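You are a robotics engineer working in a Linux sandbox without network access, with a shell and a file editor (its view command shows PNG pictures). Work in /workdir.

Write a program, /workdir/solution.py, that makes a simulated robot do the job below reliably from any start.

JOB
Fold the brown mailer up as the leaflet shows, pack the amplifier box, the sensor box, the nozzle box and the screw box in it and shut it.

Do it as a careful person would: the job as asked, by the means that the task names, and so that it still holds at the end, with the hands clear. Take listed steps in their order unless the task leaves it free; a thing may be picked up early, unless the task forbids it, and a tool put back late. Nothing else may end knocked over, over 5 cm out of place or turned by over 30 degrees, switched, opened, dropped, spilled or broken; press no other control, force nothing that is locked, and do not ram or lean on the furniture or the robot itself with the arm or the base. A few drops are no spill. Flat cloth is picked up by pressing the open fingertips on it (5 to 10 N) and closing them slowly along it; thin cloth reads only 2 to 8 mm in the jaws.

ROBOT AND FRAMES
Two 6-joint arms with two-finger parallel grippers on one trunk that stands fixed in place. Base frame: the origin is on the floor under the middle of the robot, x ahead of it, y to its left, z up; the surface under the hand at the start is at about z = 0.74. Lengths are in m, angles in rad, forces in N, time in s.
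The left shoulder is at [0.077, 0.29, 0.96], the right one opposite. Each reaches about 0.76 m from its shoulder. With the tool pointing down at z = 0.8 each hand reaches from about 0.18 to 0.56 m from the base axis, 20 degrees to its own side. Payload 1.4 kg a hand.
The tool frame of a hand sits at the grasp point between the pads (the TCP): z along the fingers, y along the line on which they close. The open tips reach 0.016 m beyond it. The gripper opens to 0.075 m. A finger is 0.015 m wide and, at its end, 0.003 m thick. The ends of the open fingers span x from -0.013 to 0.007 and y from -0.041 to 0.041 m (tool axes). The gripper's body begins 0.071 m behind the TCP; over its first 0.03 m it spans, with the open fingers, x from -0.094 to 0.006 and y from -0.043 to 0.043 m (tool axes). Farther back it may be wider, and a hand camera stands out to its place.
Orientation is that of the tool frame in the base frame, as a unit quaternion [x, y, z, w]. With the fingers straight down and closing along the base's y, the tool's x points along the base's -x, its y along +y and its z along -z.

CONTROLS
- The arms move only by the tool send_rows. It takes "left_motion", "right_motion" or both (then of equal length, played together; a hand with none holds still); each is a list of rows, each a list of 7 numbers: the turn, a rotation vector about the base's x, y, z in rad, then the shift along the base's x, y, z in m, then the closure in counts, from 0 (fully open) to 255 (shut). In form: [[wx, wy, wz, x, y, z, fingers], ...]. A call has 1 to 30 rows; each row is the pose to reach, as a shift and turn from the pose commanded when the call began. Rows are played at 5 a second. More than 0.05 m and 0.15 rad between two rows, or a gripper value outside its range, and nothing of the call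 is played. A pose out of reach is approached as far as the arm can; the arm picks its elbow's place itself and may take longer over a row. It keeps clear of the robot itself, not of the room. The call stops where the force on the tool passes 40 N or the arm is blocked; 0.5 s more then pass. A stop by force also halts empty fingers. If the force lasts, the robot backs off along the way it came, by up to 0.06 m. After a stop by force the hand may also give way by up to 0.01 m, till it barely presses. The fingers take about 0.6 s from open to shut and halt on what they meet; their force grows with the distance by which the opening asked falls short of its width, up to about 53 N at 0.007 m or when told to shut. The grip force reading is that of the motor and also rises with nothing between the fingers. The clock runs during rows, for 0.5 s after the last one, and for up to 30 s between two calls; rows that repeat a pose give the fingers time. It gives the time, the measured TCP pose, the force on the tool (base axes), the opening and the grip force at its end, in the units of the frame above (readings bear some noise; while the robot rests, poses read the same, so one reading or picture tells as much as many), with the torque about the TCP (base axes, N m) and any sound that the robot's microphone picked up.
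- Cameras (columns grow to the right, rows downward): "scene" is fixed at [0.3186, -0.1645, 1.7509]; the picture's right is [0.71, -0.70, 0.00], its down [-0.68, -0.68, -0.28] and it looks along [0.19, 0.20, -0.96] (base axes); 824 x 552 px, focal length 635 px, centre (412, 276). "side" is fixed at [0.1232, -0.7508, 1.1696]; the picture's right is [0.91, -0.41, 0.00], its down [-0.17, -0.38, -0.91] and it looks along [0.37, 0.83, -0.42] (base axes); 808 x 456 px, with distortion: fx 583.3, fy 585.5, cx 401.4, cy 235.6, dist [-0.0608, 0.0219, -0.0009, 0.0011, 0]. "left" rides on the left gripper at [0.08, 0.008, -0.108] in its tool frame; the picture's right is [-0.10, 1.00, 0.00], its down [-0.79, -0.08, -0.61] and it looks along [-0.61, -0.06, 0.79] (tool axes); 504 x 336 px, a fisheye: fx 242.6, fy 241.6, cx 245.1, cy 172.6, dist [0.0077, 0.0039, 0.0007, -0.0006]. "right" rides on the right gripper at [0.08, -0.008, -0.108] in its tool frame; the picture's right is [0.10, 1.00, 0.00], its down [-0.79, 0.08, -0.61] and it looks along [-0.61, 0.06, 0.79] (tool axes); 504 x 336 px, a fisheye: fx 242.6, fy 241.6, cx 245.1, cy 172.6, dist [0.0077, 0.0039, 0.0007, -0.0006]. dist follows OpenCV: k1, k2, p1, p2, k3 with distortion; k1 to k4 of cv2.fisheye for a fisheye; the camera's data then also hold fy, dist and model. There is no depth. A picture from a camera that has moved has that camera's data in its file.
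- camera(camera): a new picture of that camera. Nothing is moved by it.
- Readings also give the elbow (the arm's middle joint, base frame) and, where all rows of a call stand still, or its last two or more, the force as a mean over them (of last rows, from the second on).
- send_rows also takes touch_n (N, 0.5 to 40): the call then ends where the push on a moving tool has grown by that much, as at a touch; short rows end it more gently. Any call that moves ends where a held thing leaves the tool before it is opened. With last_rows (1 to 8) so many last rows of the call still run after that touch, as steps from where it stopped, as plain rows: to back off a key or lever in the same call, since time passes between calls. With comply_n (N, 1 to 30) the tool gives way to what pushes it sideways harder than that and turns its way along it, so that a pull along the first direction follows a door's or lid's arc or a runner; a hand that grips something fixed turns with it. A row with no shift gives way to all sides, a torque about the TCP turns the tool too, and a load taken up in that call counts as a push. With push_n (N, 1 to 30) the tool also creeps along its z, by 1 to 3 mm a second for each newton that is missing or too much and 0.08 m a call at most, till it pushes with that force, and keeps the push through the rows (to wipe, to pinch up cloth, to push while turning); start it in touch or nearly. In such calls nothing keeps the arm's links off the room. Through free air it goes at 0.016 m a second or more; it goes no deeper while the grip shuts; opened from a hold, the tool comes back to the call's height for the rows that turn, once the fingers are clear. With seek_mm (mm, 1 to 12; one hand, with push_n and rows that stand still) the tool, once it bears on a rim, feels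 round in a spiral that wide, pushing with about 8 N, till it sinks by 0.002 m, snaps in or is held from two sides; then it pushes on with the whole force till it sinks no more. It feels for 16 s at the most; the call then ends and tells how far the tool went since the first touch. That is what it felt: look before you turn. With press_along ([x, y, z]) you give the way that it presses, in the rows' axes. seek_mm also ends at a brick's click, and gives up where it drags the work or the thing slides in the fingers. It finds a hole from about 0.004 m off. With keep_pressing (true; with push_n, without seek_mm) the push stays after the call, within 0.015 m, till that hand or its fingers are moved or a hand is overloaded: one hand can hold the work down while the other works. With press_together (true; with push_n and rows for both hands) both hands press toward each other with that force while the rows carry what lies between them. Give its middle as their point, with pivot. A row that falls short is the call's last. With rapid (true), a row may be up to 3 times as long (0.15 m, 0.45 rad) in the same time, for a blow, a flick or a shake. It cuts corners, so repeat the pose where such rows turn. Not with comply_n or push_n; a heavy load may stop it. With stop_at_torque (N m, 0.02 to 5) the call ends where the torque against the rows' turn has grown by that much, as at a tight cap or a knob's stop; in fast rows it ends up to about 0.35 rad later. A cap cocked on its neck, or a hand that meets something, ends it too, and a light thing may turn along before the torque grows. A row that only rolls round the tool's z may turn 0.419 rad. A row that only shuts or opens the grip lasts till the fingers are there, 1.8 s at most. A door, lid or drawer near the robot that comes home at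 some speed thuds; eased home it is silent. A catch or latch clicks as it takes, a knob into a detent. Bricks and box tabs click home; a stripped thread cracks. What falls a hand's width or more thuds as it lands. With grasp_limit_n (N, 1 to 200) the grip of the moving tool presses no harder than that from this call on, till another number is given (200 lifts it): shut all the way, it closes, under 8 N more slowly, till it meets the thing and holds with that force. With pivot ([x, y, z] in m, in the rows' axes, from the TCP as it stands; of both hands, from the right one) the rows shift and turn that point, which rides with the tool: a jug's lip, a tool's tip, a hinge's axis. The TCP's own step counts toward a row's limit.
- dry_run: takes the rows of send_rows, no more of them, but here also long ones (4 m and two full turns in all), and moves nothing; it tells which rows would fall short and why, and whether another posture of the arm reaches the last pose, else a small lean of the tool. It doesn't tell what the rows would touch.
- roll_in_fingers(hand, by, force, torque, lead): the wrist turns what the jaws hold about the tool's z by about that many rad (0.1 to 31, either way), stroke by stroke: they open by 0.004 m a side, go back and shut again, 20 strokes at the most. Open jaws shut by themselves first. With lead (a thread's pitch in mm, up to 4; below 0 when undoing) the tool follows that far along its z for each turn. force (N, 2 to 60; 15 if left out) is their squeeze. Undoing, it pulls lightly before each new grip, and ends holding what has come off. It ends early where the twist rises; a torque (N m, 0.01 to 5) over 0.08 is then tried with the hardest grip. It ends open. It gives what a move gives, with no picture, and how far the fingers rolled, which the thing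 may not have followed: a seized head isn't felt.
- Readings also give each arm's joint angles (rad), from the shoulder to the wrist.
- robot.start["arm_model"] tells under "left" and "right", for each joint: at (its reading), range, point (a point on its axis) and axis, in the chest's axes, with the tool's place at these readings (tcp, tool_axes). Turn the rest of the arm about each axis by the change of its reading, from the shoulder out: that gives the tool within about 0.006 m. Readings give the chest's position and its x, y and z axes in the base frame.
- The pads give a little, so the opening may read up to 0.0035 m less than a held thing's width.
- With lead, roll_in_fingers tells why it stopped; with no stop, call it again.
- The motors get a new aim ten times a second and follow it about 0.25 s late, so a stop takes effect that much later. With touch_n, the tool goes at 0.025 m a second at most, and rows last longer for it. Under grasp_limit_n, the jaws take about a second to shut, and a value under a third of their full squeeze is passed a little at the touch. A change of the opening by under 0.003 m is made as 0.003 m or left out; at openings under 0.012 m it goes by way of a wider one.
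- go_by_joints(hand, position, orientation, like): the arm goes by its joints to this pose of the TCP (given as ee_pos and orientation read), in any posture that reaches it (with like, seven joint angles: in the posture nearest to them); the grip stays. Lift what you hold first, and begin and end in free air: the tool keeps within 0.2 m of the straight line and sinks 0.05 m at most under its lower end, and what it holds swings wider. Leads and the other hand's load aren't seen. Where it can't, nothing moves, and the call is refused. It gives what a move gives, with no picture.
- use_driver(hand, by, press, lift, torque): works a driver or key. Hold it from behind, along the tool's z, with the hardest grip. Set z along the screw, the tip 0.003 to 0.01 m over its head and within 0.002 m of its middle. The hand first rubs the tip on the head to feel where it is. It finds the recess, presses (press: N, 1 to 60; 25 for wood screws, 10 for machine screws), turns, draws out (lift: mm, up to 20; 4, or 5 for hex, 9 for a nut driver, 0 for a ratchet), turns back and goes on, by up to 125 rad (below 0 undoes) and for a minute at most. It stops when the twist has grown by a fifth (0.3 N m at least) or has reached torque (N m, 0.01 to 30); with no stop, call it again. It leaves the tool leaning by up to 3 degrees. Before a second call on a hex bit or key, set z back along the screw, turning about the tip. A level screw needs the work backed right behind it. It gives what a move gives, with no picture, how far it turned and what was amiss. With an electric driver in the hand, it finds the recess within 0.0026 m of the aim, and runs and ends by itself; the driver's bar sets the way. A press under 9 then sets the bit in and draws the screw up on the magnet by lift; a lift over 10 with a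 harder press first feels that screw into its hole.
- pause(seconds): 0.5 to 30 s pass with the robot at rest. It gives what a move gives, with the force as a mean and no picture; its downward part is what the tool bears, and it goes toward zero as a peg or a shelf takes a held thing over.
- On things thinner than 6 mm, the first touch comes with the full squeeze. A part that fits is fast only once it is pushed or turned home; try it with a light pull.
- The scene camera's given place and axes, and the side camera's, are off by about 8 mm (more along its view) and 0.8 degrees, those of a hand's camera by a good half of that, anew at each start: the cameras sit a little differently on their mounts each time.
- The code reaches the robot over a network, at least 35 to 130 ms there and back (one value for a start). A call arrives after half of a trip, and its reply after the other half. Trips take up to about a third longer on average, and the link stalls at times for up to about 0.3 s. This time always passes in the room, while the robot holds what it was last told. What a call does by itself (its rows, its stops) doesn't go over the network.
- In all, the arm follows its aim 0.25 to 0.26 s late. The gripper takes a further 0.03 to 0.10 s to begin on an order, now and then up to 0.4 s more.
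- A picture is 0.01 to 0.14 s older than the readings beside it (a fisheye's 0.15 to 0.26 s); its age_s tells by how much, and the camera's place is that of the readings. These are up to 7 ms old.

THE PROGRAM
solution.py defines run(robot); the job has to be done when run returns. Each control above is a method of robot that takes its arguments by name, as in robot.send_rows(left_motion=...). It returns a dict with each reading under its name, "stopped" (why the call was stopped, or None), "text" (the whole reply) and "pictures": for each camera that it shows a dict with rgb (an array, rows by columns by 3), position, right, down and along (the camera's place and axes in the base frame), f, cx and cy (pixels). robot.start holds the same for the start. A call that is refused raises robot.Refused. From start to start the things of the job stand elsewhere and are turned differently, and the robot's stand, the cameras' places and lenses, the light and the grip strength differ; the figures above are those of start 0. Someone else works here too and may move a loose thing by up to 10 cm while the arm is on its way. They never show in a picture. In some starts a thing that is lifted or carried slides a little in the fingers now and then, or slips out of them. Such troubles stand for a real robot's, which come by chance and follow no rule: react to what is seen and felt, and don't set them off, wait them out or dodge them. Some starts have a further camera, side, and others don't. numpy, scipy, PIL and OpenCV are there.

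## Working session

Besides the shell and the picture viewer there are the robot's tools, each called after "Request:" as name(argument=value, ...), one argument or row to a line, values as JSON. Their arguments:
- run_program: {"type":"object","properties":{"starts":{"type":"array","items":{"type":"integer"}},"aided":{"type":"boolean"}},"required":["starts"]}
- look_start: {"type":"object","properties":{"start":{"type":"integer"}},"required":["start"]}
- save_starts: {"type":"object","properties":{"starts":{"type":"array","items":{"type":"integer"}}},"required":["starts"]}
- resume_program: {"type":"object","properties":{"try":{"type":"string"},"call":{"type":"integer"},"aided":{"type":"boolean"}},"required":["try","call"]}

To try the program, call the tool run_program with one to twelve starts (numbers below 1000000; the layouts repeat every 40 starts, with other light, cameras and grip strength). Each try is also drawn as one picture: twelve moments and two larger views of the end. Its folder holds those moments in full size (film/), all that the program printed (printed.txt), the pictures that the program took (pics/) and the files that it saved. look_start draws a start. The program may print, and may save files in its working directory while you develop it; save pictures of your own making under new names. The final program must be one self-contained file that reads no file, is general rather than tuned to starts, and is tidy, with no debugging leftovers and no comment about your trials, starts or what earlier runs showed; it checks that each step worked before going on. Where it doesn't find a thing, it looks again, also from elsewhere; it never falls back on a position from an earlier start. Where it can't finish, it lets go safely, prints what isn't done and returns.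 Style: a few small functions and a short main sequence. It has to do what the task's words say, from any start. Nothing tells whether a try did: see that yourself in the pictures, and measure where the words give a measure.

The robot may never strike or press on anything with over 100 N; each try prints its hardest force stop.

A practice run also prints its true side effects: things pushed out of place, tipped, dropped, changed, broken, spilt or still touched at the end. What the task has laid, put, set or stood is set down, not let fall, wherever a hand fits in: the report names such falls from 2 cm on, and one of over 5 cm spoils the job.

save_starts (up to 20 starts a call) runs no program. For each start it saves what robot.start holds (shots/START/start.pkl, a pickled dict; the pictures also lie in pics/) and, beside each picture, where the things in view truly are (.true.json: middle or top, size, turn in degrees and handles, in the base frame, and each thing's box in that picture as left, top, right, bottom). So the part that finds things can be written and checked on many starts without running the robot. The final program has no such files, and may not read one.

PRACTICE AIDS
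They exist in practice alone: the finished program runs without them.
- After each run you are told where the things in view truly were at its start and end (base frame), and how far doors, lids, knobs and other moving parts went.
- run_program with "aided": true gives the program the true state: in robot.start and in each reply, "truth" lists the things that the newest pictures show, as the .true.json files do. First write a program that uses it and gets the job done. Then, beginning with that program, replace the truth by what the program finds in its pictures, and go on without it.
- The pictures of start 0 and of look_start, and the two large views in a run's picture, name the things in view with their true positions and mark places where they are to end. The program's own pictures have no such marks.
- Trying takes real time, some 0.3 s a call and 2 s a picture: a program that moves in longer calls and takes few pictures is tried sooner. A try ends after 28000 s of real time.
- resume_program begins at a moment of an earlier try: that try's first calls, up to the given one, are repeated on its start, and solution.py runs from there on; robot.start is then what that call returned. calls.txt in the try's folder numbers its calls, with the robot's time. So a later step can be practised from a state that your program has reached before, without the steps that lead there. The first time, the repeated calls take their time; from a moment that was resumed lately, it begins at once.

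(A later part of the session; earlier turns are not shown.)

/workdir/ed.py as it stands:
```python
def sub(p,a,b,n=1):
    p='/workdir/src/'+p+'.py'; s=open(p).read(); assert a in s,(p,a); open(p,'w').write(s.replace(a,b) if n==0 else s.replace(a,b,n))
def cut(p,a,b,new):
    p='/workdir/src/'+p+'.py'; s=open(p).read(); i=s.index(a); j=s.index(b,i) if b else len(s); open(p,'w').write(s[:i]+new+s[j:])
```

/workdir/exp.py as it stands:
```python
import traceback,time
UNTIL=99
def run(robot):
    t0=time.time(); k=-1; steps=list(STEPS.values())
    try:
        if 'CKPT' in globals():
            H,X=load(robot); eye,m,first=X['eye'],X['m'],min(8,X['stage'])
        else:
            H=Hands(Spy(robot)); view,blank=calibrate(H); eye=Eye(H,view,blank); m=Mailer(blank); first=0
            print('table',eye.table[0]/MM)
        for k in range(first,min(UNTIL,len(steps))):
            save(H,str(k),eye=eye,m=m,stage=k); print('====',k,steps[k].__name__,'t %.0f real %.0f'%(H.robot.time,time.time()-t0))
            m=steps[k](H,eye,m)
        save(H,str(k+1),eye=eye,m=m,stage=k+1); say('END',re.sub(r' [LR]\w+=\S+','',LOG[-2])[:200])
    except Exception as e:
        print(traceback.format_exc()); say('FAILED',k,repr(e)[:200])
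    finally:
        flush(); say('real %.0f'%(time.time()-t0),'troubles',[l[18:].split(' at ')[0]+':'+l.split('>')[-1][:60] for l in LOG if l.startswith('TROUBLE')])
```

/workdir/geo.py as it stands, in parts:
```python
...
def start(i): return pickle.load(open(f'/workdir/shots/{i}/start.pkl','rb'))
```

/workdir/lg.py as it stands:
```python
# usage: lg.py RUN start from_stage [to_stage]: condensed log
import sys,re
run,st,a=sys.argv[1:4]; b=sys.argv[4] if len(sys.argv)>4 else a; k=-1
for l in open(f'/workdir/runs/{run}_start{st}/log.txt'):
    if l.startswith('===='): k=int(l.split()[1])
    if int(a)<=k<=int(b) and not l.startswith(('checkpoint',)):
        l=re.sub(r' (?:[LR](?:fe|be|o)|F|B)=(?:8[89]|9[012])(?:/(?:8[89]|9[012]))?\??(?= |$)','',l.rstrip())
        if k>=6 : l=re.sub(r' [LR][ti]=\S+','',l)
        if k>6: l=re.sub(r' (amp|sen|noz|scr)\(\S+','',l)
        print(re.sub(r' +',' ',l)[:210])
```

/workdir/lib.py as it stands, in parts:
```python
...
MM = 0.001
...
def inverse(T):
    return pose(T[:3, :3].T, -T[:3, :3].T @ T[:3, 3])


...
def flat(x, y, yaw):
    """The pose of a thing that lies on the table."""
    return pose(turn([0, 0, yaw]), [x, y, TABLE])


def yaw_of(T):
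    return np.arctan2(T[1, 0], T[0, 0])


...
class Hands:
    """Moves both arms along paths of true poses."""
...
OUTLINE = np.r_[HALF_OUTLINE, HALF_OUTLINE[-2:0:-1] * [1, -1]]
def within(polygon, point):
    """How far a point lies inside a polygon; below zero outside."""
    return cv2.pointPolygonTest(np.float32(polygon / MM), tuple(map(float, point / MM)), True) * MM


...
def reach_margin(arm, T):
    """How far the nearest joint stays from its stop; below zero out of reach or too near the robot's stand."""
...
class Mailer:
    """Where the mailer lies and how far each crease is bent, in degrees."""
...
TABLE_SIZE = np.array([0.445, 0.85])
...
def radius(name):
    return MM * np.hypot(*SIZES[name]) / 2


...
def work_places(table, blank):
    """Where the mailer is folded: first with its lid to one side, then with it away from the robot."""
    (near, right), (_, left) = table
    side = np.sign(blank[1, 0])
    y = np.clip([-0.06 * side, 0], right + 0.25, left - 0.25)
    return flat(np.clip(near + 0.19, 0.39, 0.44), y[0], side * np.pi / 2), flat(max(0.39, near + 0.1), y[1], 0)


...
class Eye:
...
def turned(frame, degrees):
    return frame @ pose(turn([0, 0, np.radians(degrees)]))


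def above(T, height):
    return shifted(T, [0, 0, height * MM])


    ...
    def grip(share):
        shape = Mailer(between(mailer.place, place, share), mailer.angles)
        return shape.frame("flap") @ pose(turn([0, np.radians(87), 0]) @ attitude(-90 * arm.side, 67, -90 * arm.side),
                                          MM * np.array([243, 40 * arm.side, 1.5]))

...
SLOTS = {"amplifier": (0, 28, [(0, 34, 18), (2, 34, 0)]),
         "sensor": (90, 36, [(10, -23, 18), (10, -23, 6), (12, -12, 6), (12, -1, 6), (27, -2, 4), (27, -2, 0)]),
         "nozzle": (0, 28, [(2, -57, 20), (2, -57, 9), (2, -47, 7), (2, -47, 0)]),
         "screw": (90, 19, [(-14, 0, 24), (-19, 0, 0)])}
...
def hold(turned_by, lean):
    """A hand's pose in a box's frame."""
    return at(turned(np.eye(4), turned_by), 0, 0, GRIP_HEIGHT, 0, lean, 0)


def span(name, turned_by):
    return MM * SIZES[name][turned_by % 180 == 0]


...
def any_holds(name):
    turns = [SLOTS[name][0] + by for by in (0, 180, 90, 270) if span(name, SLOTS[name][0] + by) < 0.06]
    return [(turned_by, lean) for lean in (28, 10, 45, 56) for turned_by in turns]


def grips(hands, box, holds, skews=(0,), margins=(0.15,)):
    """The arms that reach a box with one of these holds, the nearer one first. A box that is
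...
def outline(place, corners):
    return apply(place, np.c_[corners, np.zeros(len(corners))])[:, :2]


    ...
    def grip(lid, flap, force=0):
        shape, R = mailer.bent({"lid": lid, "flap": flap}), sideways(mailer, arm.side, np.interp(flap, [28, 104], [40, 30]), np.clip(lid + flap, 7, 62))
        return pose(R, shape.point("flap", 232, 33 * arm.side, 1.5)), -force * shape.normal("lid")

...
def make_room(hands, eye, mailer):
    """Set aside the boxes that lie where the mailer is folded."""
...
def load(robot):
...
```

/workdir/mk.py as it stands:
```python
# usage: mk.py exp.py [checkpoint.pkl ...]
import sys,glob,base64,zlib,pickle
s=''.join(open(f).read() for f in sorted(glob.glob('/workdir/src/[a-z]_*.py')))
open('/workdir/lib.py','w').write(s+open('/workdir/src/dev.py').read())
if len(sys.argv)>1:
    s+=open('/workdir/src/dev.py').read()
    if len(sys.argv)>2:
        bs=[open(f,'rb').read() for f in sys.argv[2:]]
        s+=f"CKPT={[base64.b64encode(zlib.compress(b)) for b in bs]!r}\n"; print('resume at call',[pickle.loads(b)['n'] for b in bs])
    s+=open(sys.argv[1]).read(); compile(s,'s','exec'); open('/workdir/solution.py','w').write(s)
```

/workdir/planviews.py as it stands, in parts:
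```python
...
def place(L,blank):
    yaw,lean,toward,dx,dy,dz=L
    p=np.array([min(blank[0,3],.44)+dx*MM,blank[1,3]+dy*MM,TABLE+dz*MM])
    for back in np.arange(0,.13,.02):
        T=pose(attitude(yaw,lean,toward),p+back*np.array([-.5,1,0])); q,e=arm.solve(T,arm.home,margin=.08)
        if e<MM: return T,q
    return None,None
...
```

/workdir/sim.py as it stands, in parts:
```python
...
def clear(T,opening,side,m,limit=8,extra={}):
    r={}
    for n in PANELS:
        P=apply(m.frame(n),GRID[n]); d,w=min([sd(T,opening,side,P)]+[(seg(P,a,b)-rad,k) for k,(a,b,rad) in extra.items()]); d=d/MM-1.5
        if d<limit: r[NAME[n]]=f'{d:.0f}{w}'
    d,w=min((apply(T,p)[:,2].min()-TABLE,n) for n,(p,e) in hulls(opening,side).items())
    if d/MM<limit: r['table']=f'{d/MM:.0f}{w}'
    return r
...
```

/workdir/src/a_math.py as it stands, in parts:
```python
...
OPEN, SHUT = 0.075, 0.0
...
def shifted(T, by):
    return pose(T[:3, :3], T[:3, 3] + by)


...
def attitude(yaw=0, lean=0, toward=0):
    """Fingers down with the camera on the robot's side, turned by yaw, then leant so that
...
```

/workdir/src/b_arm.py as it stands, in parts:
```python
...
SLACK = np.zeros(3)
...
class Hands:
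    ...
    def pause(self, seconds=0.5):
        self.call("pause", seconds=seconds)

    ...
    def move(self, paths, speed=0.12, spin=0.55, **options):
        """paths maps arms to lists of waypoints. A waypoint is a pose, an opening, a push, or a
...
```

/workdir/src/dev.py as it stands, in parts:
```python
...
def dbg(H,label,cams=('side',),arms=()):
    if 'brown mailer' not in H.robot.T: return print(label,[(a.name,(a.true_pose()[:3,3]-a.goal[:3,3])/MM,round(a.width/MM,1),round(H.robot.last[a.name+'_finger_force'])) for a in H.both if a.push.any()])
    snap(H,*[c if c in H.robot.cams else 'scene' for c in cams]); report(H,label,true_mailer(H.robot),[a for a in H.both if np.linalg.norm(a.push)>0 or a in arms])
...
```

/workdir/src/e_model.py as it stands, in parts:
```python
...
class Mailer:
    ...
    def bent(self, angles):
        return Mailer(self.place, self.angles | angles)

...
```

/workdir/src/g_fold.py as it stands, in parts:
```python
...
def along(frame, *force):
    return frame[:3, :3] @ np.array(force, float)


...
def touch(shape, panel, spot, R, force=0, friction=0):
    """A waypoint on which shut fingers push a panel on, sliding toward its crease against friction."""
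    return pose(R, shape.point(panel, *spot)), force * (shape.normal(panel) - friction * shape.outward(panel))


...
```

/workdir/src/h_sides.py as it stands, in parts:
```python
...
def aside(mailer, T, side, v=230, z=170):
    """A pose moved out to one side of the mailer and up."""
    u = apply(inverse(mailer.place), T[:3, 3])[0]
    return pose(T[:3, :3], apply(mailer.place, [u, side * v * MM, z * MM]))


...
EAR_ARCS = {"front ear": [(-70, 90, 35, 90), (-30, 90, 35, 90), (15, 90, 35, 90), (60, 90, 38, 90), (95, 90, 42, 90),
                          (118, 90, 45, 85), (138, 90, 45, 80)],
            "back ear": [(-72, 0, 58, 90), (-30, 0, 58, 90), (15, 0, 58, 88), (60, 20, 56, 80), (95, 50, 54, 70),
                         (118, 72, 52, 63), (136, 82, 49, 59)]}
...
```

View /workdir/v/m1.png

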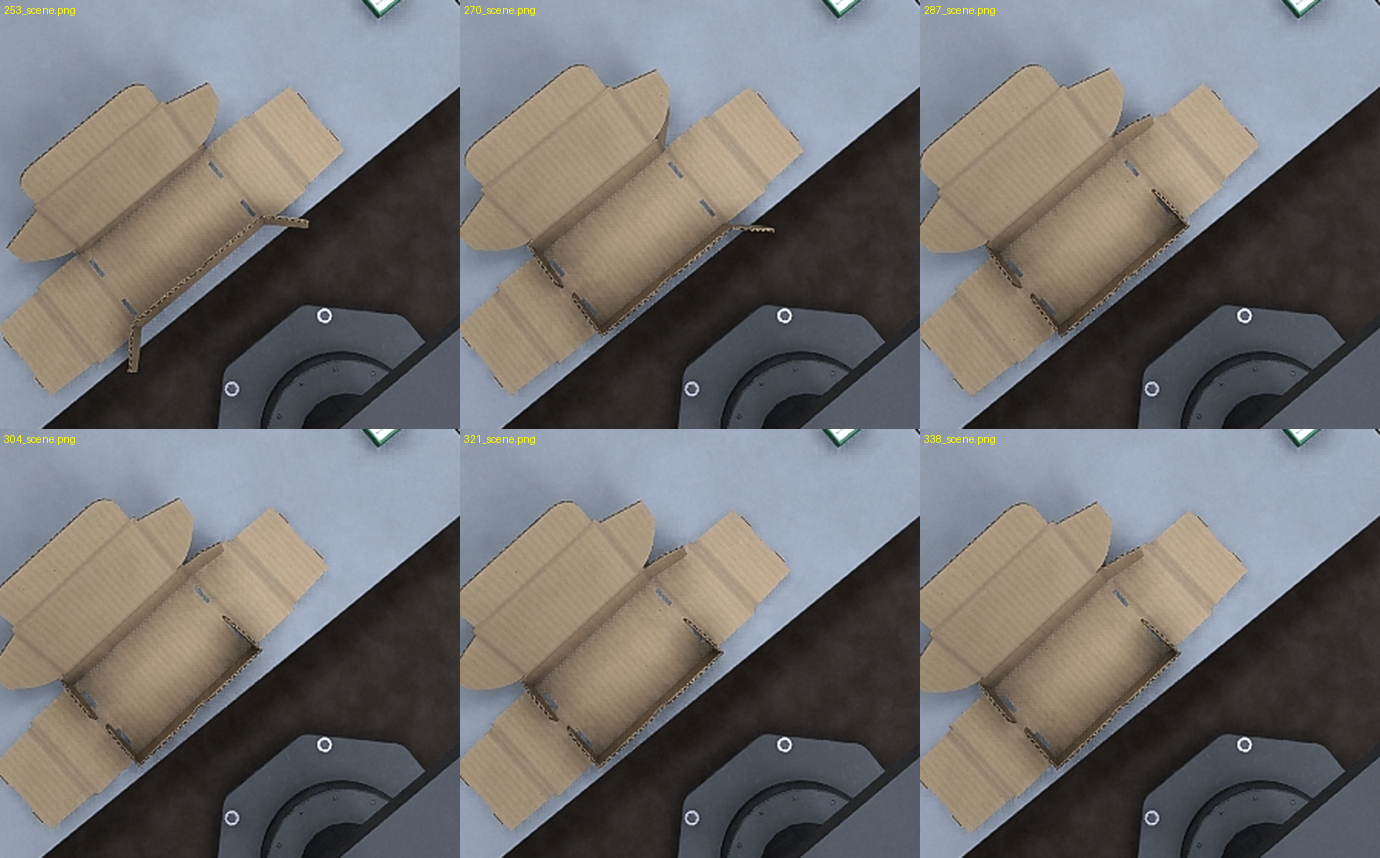

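View /workdir/runs/120_start32/pics/107_scene.png

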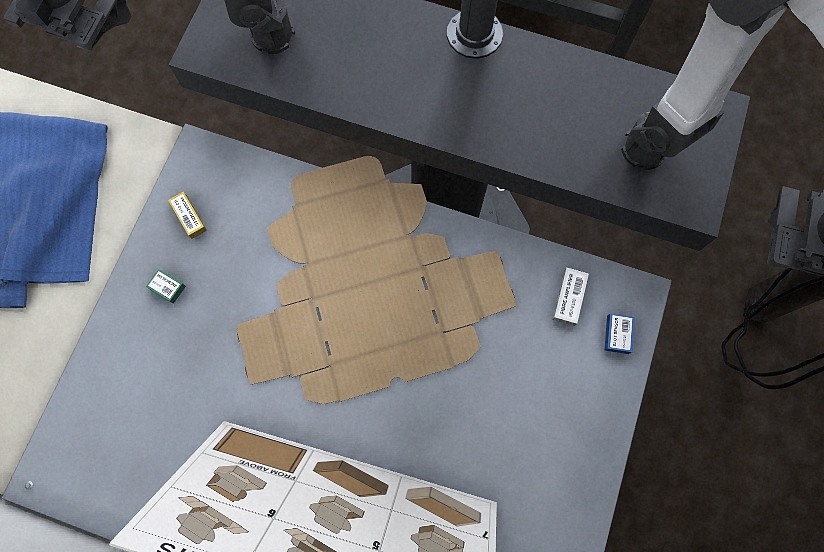

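```bash
cd /workdir && python3 mk.py && ls shots | tr '\n' ' '; cat > cov.py <<'EOF'
from lib import *
import pickle,time
st=pickle.load(open('shots/80/start.pkl','rb'))
class R: start=st
H=Hands(R)
arm=H.left
box=flat(0.283,0.273,np.radians(3))
for tb in (0,180):
  for skew in (0,15,-15,30,-30,45,-45):
    say(tb,skew,[ (lean, '%.2f'%min(reach_margin(arm,above(turned(box,skew)@hold(tb,lean),h)) for h in (0,80))) for lean in (-30,-20,-10,0,10,28,45)])
say(arm.limits)
EOF
python3 cov.py
```

```text
0 1 10 11 12 13 14 15 16 17 18 19 2 20 21 22 23 24 25 26 27 28 29 3 4 5 6 7 8 80 81 82 83 84 85 86 87 88 89 9 90 91 92 93 94 95 96 97 98 99 0 0 [(-30, '0.30'), (-20, '0.46'), (-10, '0.63'), (0, '-1.00'), (10, '-1.00'), (28, '-1.00'), (45, '-1.00')]
0 15 [(-30, '0.33'), (-20, '0.49'), (-10, '0.65'), (0, '-1.00'), (10, '-1.00'), (28, '-1.00'), (45, '-1.00')]
0 -15 [(-30, '0.29'), (-20, '0.46'), (-10, '0.63'), (0, '-1.00'), (10, '-1.00'), (28, '-1.00'), (45, '-1.00')]
0 30 [(-30, '0.38'), (-20, '0.53'), (-10, '0.67'), (0, '0.65'), (10, '-1.00'), (28, '-1.00'), (45, '-1.00')]
0 -30 [(-30, '0.31'), (-20, '0.48'), (-10, '0.64'), (0, '0.68'), (10, '-1.00'), (28, '-1.00'), (45, '-1.00')]
0 45 [(-30, '0.46'), (-20, '0.59'), (-10, '0.71'), (0, '0.62'), (10, '0.50'), (28, '-1.00'), (45, '-1.00')]
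0 -45 [(-30, '0.36'), (-20, '0.51'), (-10, '0.66'), (0, '0.66'), (10, '-1.00'), (28, '-1.00'), (45, '-1.00')]
180 0 [(-30, '-1.00'), (-20, '-1.00'), (-10, '-1.00'), (0, '-1.00'), (10, '-1.00'), (28, '-1.00'), (45, '-1.00')]
180 15 [(-30, '-1.00'), (-20, '-1.00'), (-10, '-1.00'), (0, '-1.00'), (10, '-1.00'), (28, '-1.00'), (45, '-1.00')]
180 -15 [(-30, '-1.00'), (-20, '-1.00'), (-10, '-1.00'), (0, '-1.00'), (10, '-1.00'), (28, '-1.00'), (45, '-1.00')]
180 30 [(-30, '-1.00'), (-20, '-1.00'), (-10, '-1.00'), (0, '-1.00'), (10, '-1.00'), (28, '-1.00'), (45, '-1.00')]
180 -30 [(-30, '-1.00'), (-20, '-1.00'), (-10, '-1.00'), (0, '-1.00'), (10, '-1.00'), (28, '-1.00'), (45, '-1.00')]
180 45 [(-30, '-1.00'), (-20, '0.31'), (-10, '0.20'), (0, '0.05'), (10, '-1.00'), (28, '-1.00'), (45, '-1.00')]
180 -45 [(-30, '-1.00'), (-20, '-1.00'), (-10, '-1.00'), (0, '-1.00'), (10, '-1.00'), (28, '-1.00'), (45, '-1.00')]
[[-2.6  3. ]
 [-1.5  2.1]
 [ 0.4  3.1]
 [-1.5  1.5]
 [ 0.   3.1]
 [-2.1  2.1]]
```

```bash
cd /workdir && grep -h "^table" runs/11[468]_*/log.txt | sort | uniq | tr '\n' ' '; echo; python3 lg.py 118 95 4 | cut -c1-260 | head -30; for r in runs/11[468]_*; do echo -n "$(basename $r):$(grep -c 'SEE' <(sed -n '/==== 4/,/==== 5/p' $r/log.txt)) "; done; echo
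```

```text
table [ 198.5 -378.6] table [ 200.  -379.1] table [ 201.4 -424. ] table [ 202.  -478.5] table [ 202.1 -478.6] table [ 202.4 -525.8] table [ 202.7 -427.8] table [ 203.4 -428.5] table [ 203.7 -428.5] table [ 205.8 -426.6] table [ 206.6 -378.8] table [ 245.6 -380.4] table [ 246.4 -528.9] table [ 247.2 -378.8] table [ 247.4 -326.3] table [ 247.4 -327.4] table [ 248.2 -381. ] table [ 248.9 -480.9] table [ 249.7 -378.4] table [ 250.5 -377.1] table [ 253.1 -476.5] table [ 253.6 -426.4] table [ 295.7 -430.4] table [ 296.3 -429.3] table [ 296.9 -525.8] table [ 297.6 -536.1] table [ 297.8 -375.6] table [ 297.9 -375.6] table [ 298.9 -326.4] table [ 299.2 -527.4] table [ 299.8 -530.6] table [ 300.1 -536.3] table [ 303.6 -378.5] table [ 305.1 -376.2] table [ 351.6 -482.1] 
==== 4 turn_ears_in t 522 real 1175
[239] SEE q0.94 [403.4 -2. ] 0.8 err [3.4 1. ] -0.2 F=96/97? B=99/96? lid=-26/-24? Lfe=-44/-44? Rfe=-45/-44? Lbe=-44/-45? Rbe=-46/-45?
[254] SEE q0.96 [400.6 -2. ] 0.3 err [2.6 1. ] -0.7 F=81/81? B=83/81? lid=-24/-24? Lfe=93/93? Rfe=-45/-44? Rbe=-49/-44?
[269] SEE q0.96 [400.6 -2. ] 0.6 err [2.6 1. ] -0.4 F=80/80? B=81/80? lid=-22/-24? Lfe=96/93? Rbe=90/-44?
114_start11:3 114_start16:3 114_start18:3 114_start24:3 114_start25:3 114_start26:3 114_start27:3 114_start28:3 114_start29:3 114_start3:3 114_start7:3 114_start9:3 116_start27:3 116_start28:3 116_start40:3 116_start41:3 116_start44:3 116_start45:0 116_start48:3 116_start52:3 116_start54:3 116_start59:3 116_start60:3 116_start61:3 118_start102:3 118_start103:3 118_start41:3 118_start45:3 118_start82:3 118_start84:3 118_start87:3 118_start90:3 118_start93:3 118_start95:3 118_start96:3 118_start99:3 
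```

```bash
cd /workdir && cat > cov.py <<'EOF'
import lib
from lib import *
import pickle,time,sys
st=pickle.load(open('shots/80/start.pkl','rb'))
class R: start=st
H=Hands(R)
LE={'old':(28,10,45,56),'new':(28,10,45,56,-8,-22)}[sys.argv[1]]
def any_holds(name):
    turns = [SLOTS[name][0] + by for by in (0, 180, 90, 270) if span(name, SLOTS[name][0] + by) < 0.06]
    return [(turned_by, lean) for lean in LE for turned_by in turns]
for name in ('amplifier','sensor'):
  say(name,'rows x, cols y; number of 12 yaws with no hold')
  for x in (0.22,0.25,0.28,0.31,0.34,0.62,0.66,0.70,0.74):
    say(x,[sum(not any(grips(H,flat(x,y,np.radians(a)),any_holds(name),(0,15,-15,30,-30),(0.05,))) for a in range(0,180,30)) for y in (0.1,0.2,0.3,0.4,0.5)],flush=True)
EOF
time (timeout 250 python3 cov.py new > cov_new.txt & timeout 250 python3 cov.py old > cov_old.txt; wait); paste cov_old.txt cov_new.txt
```

```text
amplifier rows x, cols y; number of 12 yaws with no hold	amplifier rows x, cols y; number of 12 yaws with no hold
0.22 [0, 0, 2, 2, 2]	0.22 [0, 0, 1, 1, 1]
0.25 [0, 1, 2, 2, 2]	0.25 [0, 0, 0, 0, 0]
0.28 [0, 1, 1, 1, 0]	0.28 [0, 0, 0, 0, 0]
0.31 [0, 0, 0, 0, 0]	0.31 [0, 0, 0, 0, 0]
0.34 [0, 0, 0, 0, 0]	0.34 [0, 0, 0, 0, 0]
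0.62 [0, 0, 0, 0, 0]	0.62 [0, 0, 0, 0, 0]
0.66 [0, 0, 0, 0, 0]	0.66 [0, 0, 0, 0, 0]
0.7 [2, 1, 1, 1, 2]	0.7 [2, 1, 1, 1, 2]
0.74 [6, 2, 3, 3, 6]	0.74 [6, 2, 3, 3, 6]
sensor rows x, cols y; number of 12 yaws with no hold	sensor rows x, cols y; number of 12 yaws with no hold
0.22 [0, 0, 0, 0, 0]	0.22 [0, 0, 0, 0, 0]
0.25 [0, 0, 0, 0, 0]	0.25 [0, 0, 0, 0, 0]
0.28 [0, 0, 0, 0, 0]	0.28 [0, 0, 0, 0, 0]
0.31 [0, 0, 0, 0, 0]	0.31 [0, 0, 0, 0, 0]
0.34 [0, 0, 0, 0, 0]	0.34 [0, 0, 0, 0, 0]
0.62 [0, 0, 0, 0, 0]	0.62 [0, 0, 0, 0, 0]
0.66 [0, 0, 0, 0, 0]	0.66 [0, 0, 0, 0, 0]
0.7 [0, 0, 0, 0, 0]	0.7 [0, 0, 0, 0, 0]
0.74 [6, 0, 0, 0, 6]	0.74 [6, 0, 0, 0, 6]
real	1m4.373s
user	1m48.674s
sys	0m0.328s
```

```bash
cd /workdir && python3 - <<'EOF'
from ed import *
sub('i_pack','for lean in (28, 10, 45, 56) for','for lean in (28, 10, 45, 56, -8, -22) for')
EOF
python3 mk.py && cat > simroom.py <<'EOF'
import lib
from lib import *
import pickle,time,sys
st=pickle.load(open('shots/80/start.pkl','rb'))
class R: start=st
H=Hands(R)
class E:
    def boxes(s,names,least=0): return {n:s.B[n] for n in names}
    def mailer(s,p,*a): return Mailer(p)
moves=[]
def attempt(hands,step,eye,arm,name,box,grip,width,way,via=()):
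    held=inverse(box)@grip; new=way[-1]@inverse(held); eye.B[name]=flat(*new[:2,3],yaw_of(new))
    z=grip[:3,2]; moves.append((name[:3],arm.name[0],int(round(np.degrees(np.arcsin(np.hypot(*z[:2]))))),np.int32(box[:2,3]/MM).tolist(),np.int32(new[:2,3]/MM).tolist())); return True
lib.attempt=attempt
def trial(label,table,blank,B):
    e=E(); e.table=(np.array(table),np.array(table)+TABLE_SIZE); e.places=work_places(e.table,blank); e.B=B; moves.clear(); t=time.time()
    try: make_room(H,e,Mailer(blank)); r='ok'
    except Failed as f: r='FAIL '+str(f)
    say(label,r,'%.0fs'%(time.time()-t),table,moves if r!='ok' or label=='32' or len(moves)>4 else len(moves), {k[:3]:(*np.int32(b[:2,3]/MM).tolist(),int(np.degrees(yaw_of(b)))) for k,b in e.B.items()} if r!='ok' else '',flush=True)
r=np.radians
if sys.argv[1]=='0': trial('32',(0.2,-0.43),flat(0.409,-0.005,r(216)),dict(amplifier=flat(.283,.273,r(3)),sensor=flat(.315,.36,r(10)),nozzle=flat(.355,-.352,r(52)),screw=flat(.475,-.334,r(78))))
g=np.random.default_rng(int(sys.argv[1]))
for i in range(100):
    near=g.choice([.2,.25,.3,.35]); right=g.choice([-.33,-.38,-.43,-.48,-.53]); mid=right+.425
    blank=flat(near+g.uniform(.11,.22),mid+g.uniform(-.05,.05),r(g.choice([0,180])+g.uniform(-45,45))); B={}
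    for n,s in zip(SLOTS,(1,1,-1,-1)):
        while True:
            p=np.array([g.uniform(near+.05,min(near+.42,.69)),mid+s*g.uniform(.17,.38)])
            if within(outline(blank,OUTLINE),p)<-radius(n) and all(np.linalg.norm(p-b[:2,3])>radius(n)+radius(k) for k,b in B.items()): break
        B[n]=flat(*p,g.uniform(0,np.pi))
    trial(i,(float(near),float(right)),blank,B)
EOF
(timeout 100 python3 simroom.py 0 > sr0.txt & timeout 100 python3 simroom.py 1 > sr1.txt; wait); cat sr0.txt sr1.txt | cut -c1-420
```

```text
32 ok 8s (0.2, -0.43) [('amp', 'l', 8, [282, 273], [480, 365]), ('noz', 'r', 28, [355, -352], [360, -375]), ('scr', 'r', 28, [474, -334], [500, -355])] 
0 ok 8s (0.35, -0.48) 2 
1 ok 4s (0.2, -0.43) 3 
2 ok 2s (0.25, -0.38) 2 
3 ok 12s (0.35, -0.48) 4 
4 ok 4s (0.35, -0.48) 3 
5 ok 7s (0.25, -0.38) 2 
6 ok 1s (0.3, -0.33) 1 
7 ok 8s (0.35, -0.48) 4 
8 ok 10s (0.3, -0.48) 3 
9 ok 8s (0.35, -0.33) 3 
10 ok 5s (0.35, -0.33) 3 
11 ok 9s (0.3, -0.53) 3 
12 ok 1s (0.2, -0.53) 1 
13 ok 7s (0.3, -0.48) 3 
0 ok 2s (0.25, -0.43) 2 
1 ok 12s (0.35, -0.33) 3 
2 ok 2s (0.35, -0.38) 1 
3 ok 5s (0.3, -0.53) 3 
4 ok 11s (0.35, -0.53) 3 
5 ok 6s (0.2, -0.38) 3 
6 ok 2s (0.25, -0.53) 3 
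7 ok 5s (0.25, -0.53) 4 
8 ok 2s (0.2, -0.48) 3 
9 ok 4s (0.25, -0.43) 4 
10 ok 2s (0.25, -0.38) 2 
11 ok 4s (0.35, -0.43) 4 
12 ok 4s (0.25, -0.53) 2 
13 ok 9s (0.35, -0.53) 4 
14 ok 6s (0.3, -0.53) 3 
15 ok 2s (0.3, -0.38) 2 
16 ok 3s (0.25, -0.53) 3 
17 ok 3s (0.35, -0.43) 3 
18 ok 11s (0.3, -0.53) 3 
```

```bash
cd /workdir && cat > exp_ear.py <<'EOF'
def fold_ear(hands, mailer, arm, name):
    side, ear = arm.side, (name, arm.side)
    end = 1 if name == "back ear" else -1
    path = [touch(mailer.bent({ear: angle}), ear, (74 * end, 129 * side),
                  mailer.place[:3, :3] @ attitude(-yaw * side, lean, -toward * side), 2 * (angle > -50))
            for angle, yaw, lean, toward in EAR_ARCS[name]]
    first, last = shifted(path[0][0], along(mailer.place, 0.014 * end, 0.004 * side, 0)), path[3][0]
    way_in = [(aside(mailer, first, side, 210, 110), SHUT), aside(mailer, first, side, 170, 40), first]
    hands.move({arm: way_in}, speed=0.15)
    if end>0:
        dbg(hands,'ear first',('side',arm.name),[arm])
        for i,p in enumerate(path):
            hands.move({arm:[p]},speed=0.08); dbg(hands,'ear%d'%i,('side',arm.name),[arm])
    else: hands.move({arm: path}, speed=0.08)
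    hands.pause(15)
    hands.move({arm: [(path[-2][0], SLACK), path[-3][0], last]}, speed=0.06)
    hands.move({arm: [aside(mailer, last, side, 150, 45), aside(mailer, last, side, 200, 110)]}, speed=0.15)
EOF
sed 's/UNTIL=99/UNTIL=5/' exp.py >> exp_ear.py; python3 mk.py exp_ear.py; (timeout 900 python3 simroom.py 2 > sr2.txt 2>&1 &)
```

```text
(no output)
```

Request:
run_program(
  starts=[35,32,95],
  aided=true,
)

```text
start 35: the program ran to its end; ended at 787 s after 366 calls; force stops 2, the hardest at 40 N; side effects: none; picture: runs/121_start35/film.png
truly, at the start (base frame, m): brown mailer middle [0.477, -0.044, 0.741], turned -55.0 degrees; amplifier box middle [0.531, 0.319, 0.749], turned 134.0 degrees; brown mailer inside top [0.48, -0.042, 0.743], turned -55.0 degrees; sensor box middle [0.405, 0.25, 0.749], turned 14.0 degrees; nozzle box middle [0.615, -0.382, 0.749], turned -170.0 degrees; screw box middle [0.487, -0.252, 0.749], turned -152.0 degrees; brown mailer left inner wall middle [0.371, 0.109, 0.741], turned to 0.0 degrees (shut 90.0, open 0.0); brown mailer left wall top middle [0.389, 0.083, 0.741], turned to 0.0 degrees (shut 90.0, open 0.0); brown mailer left outer wall middle [0.407, 0.056, 0.741], turned to -0.0 degrees (shut 90.0, open 0.0); brown mailer left front ear middle [0.345, 0.002, 0.741], turned to -0.0 degrees (shut 90.0, open 0.0); brown mailer left back ear middle [0.479, 0.095, 0.741], turned to 0.0 degrees (shut 90.0, open 0.0); brown mailer left lid wing middle [0.554, 0.134, 0.741], turned to 0.0 degrees (shut 90.0, open 0.0); brown mailer front wall middle [0.409, -0.092, 0.741], turned to 0.0 degrees (shut 90.0, open 0.0); brown mailer back wall middle [0.546, 0.003, 0.741], turned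 to -0.0 degrees (shut 90.0, open 0.0); brown mailer lid middle [0.612, 0.049, 0.741], turned to -0.0 degrees (shut 90.0, open 0.0); brown mailer right front ear middle [0.475, -0.184, 0.741], turned to -0.0 degrees (shut 90.0, open 0.0)
truly, at the end (base frame, m): brown mailer middle [0.425, 0.0, 0.741], turned -91.0 degrees; amplifier box middle [0.585, 0.325, 0.749], turned 180.0 degrees; brown mailer inside top [0.429, 0.0, 0.743], turned -91.0 degrees; sensor box middle [0.672, 0.247, 0.749], turned 90.0 degrees; nozzle box middle [0.615, -0.382, 0.749], turned -170.0 degrees; screw box middle [0.488, -0.369, 0.749], turned -90.0 degrees
truly, parts that move: brown mailer left inner wall turns from 90 (shut) to 0 (open) degrees: 0 at the start, 0 to 0 on the way, -0 at the end; brown mailer left wall top turns from 90 (shut) to 0 (open) degrees: 0 at the start, 0 to 0 on the way, -0 at the end; brown mailer left outer wall turns from 90 (shut) to 0 (open) degrees: -0 at the start, -0.2 to 0.6 on the way, 0.3 at the end; brown mailer left front ear turns from 90 (shut) to 0 (open) degrees: -0 at the start, -78.3 to 151.9 on the way, 90.6 at the end; brown mailer left back ear turns from 90 (shut) to 0 (open) degrees: 0 at the start, -78.4 to 148.7 on the way, 88.7 at the end; brown mailer left lid wing turns from 90 (shut) to 0 (open) degrees: 0 at the start, 0 to 0.1 on the way, 0 at the end; brown mailer front wall turns from 90 (shut) to 0 (open) degrees: 0 at the start, 0 to 162.7 on the way, 80.2 at the end; brown mailer back wall turns from 90 (shut) to 0 (open) degrees: -0 at the start, -0 to 162.4 on the way, 79 at the end
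END [366] SEE q0.99 [426.2   0. ] -0.8 err [1.2 0. ] 0.2 F=80/80? B=81/79? lid=-26/-25?
real 1288 troubles ["stroke: Stopped('stopped in row 27 (left hand): the force on the to", "fold_back: Stopped('stopped in row 5 (left hand): the force on the too"]

start 32: the program ran to its end; ended at 658 s after 313 calls; force stops 0; side effects: none; picture: runs/121_start32/film.png
truly, at the start (base frame, m): brown mailer middle [0.409, -0.005, 0.741], turned 126.0 degrees; amplifier box middle [0.283, 0.273, 0.749], turned -177.0 degrees; brown mailer inside top [0.406, -0.007, 0.743], turned 126.0 degrees; sensor box middle [0.315, 0.36, 0.749], turned -170.0 degrees; nozzle box middle [0.355, -0.352, 0.749], turned 52.0 degrees; screw box middle [0.475, -0.334, 0.749], turned 78.0 degrees; brown mailer lid middle [0.276, -0.101, 0.741], turned to -0.0 degrees (shut 90.0, open 0.0); brown mailer back wall middle [0.342, -0.054, 0.741], turned to -0.0 degrees (shut 90.0, open 0.0); brown mailer left lid wing middle [0.336, -0.185, 0.741], turned to 0.0 degrees (shut 90.0, open 0.0); brown mailer left back ear middle [0.41, -0.145, 0.741], turned to 0.0 degrees (shut 90.0, open 0.0); brown mailer tuck flap middle [0.213, -0.147, 0.741], turned to -0.0 degrees (shut 90.0, open 0.0); brown mailer right wall top middle [0.319, 0.121, 0.741], turned to 0.0 degrees (shut 90.0, open 0.0); brown mailer right outer wall middle [0.338, 0.094, 0.741], turned to -0.0 degrees (shut 90.0, open 0.0); brown mailer right inner wall middle [0.3, 0.146, 0.741], turned to 0.0 degrees (shut 90.0, open 0.0); brown mailer right back ear middle [0.277, 0.039, 0.741], turned to 0.0 degrees (shut 90.0, open 0.0); brown mailer right lid wing middle [0.215, -0.018, 0.741], turned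 to 0.0 degrees (shut 90.0, open 0.0)
truly, at the end (base frame, m): brown mailer middle [0.401, -0.001, 0.741], turned -91.0 degrees; amplifier box middle [0.488, 0.368, 0.749], turned -141.0 degrees; brown mailer inside top [0.405, -0.001, 0.743], turned -91.0 degrees; sensor box middle [0.315, 0.36, 0.749], turned -170.0 degrees; nozzle box middle [0.362, -0.37, 0.749], turned -1.0 degrees; screw box middle [0.5, -0.35, 0.749], turned 90.0 degrees; spare lead coupler middle [0.188, 0.798, 0.807], turned 0.0 degrees; spare lead coupler middle [0.128, 0.816, 0.807], turned 0.0 degrees; blue t-shirt middle [0.428, -0.652, 0.73], its own corners (two of the hem, then the upper outer ends) [[0.505, -0.468, 0.722], [0.577, -0.543, 0.722], [0.404, -0.652, 0.733], [0.458, -0.668, 0.729]], the middle of its top edge [0.634, -0.765, 0.732], 29% lying open; brown mailer right inner wall middle [0.399, -0.188, 0.742], turned to -0.0 degrees (shut 90.0, open 0.0)
truly, parts that move: brown mailer lid turns from 90 (shut) to 0 (open) degrees: -0 at the start, -47.1 to 17.6 on the way, -22.5 at the end; brown mailer back wall turns from 90 (shut) to 0 (open) degrees: -0 at the start, -0 to 162.2 on the way, 79.7 at the end; brown mailer left lid wing turns from 90 (shut) to 0 (open) degrees: 0 at the start, 0 to 0.1 on the way, 0 at the end; brown mailer left back ear turns from 90 (shut) to 0 (open) degrees: 0 at the start, -77.7 to 147.1 on the way, 87.7 at the end; brown mailer tuck flap turns from 90 (shut) to 0 (open) degrees: -0 at the start, -14.7 to 3.6 on the way, -0.8 at the end; brown mailer right wall top turns from 90 (shut) to 0 (open) degrees: 0 at the start, 0 to 0 on the way, -0 at the end; brown mailer right outer wall turns from 90 (shut) to 0 (open) degrees: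 -0 at the start, -0 to 0.9 on the way, 0 at the end; brown mailer right inner wall turns from 90 (shut) to 0 (open) degrees: 0 at the start, 0 to 0 on the way, -0 at the end
END [313] SEE q0.98 [401.2   0. ] -0.6 err [0.2 1. ] 0.4 F=80/80? B=85/80? lid=-30/-22?
real 1097 troubles []

start 95: the program ran to its end; ended at 759 s after 320 calls; force stops 0; side effects: none; picture: runs/121_start95/film.png
truly, at the start (base frame, m): brown mailer middle [0.362, 0.051, 0.741], turned -84.0 degrees; amplifier box middle [0.389, 0.35, 0.749], turned -131.0 degrees; brown mailer inside top [0.366, 0.052, 0.743], turned -84.0 degrees; sensor box middle [0.473, 0.254, 0.749], turned -64.0 degrees; nozzle box middle [0.29, -0.28, 0.749], turned 79.0 degrees; screw box middle [0.477, -0.282, 0.749], turned 57.0 degrees; brown mailer right front ear middle [0.294, -0.071, 0.741], turned to -0.0 degrees (shut 90.0, open 0.0); brown mailer right wall top middle [0.379, -0.103, 0.741], turned to 0.0 degrees (shut 90.0, open 0.0); brown mailer right outer wall middle [0.376, -0.071, 0.741], turned to -0.0 degrees (shut 90.0, open 0.0); brown mailer right inner wall middle [0.383, -0.134, 0.741], turned to 0.0 degrees (shut 90.0, open 0.0); brown mailer front wall middle [0.28, 0.042, 0.741], turned to 0.0 degrees (shut 90.0, open 0.0); brown mailer right back ear middle [0.456, -0.053, 0.741], turned to 0.0 degrees (shut 90.0, open 0.0); brown mailer left front ear middle [0.269, 0.155, 0.741], turned to -0.0 degrees (shut 90.0, open 0.0); brown mailer left outer wall middle [0.349, 0.173, 0.741], turned to -0.0 degrees (shut 90.0, open 0.0); brown mailer left wall top middle [0.345, 0.205, 0.741], turned to 0.0 degrees (shut 90.0, open 0.0); brown mailer left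 inner wall middle [0.342, 0.237, 0.741], turned to 0.0 degrees (shut 90.0, open 0.0)
truly, at the end (base frame, m): brown mailer middle [0.401, -0.002, 0.741], turned -91.0 degrees; amplifier box middle [0.496, 0.365, 0.749], turned 179.0 degrees; brown mailer inside top [0.405, -0.002, 0.743], turned -91.0 degrees; sensor box middle [0.575, 0.266, 0.749], turned -90.0 degrees; nozzle box middle [0.579, -0.267, 0.749], turned 1.0 degrees; screw box middle [0.478, -0.369, 0.749], turned 91.0 degrees; spare lead coupler middle [0.188, 0.798, 0.807], turned 0.0 degrees; spare lead plug middle [0.003, 0.816, 0.816], turned 0.0 degrees; blue t-shirt middle [0.428, -0.652, 0.73], its own corners (two of the hem, then the upper outer ends) [[0.505, -0.468, 0.722], [0.577, -0.543, 0.722], [0.404, -0.652, 0.733], [0.458, -0.668, 0.729]], the middle of its top edge [0.634, -0.765, 0.732], 29% lying open
truly, parts that move: brown mailer right front ear turns from 90 (shut) to 0 (open) degrees: -0 at the start, -77.8 to 153.6 on the way, 91.8 at the end; brown mailer right wall top turns from 90 (shut) to 0 (open) degrees: 0 at the start, -0.1 to 0 on the way, -0.1 at the end; brown mailer right outer wall turns from 90 (shut) to 0 (open) degrees: -0 at the start, -0 to 0.6 on the way, 0.3 at the end; brown mailer right inner wall turns from 90 (shut) to 0 (open) degrees: 0 at the start, 0 to 0.1 on the way, 0 at the end; brown mailer front wall turns from 90 (shut) to 0 (open) degrees: 0 at the start, 0 to 162.5 on the way, 80.5 at the end; brown mailer right back ear turns from 90 (shut) to 0 (open) degrees: 0 at the start, -78.8 to 144.9 on the way, 86.4 at the end; brown mailer left front ear turns from 90 (shut) to 0 (open) degrees: -0 at the start, -77.8 to 154.8 on the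 way, 92.5 at the end; brown mailer left outer wall turns from 90 (shut) to 0 (open) degrees: -0 at the start, -0 to 0.8 on the way, 0 at the end
END [320] SEE q0.96 [402.7  -1.4] -0.8 err [1.7 0.6] 0.2 F=80/80? B=78/79? lid=-21/-24?
real 1245 troubles ["move_box: Failed('the box has been moved')"]
```

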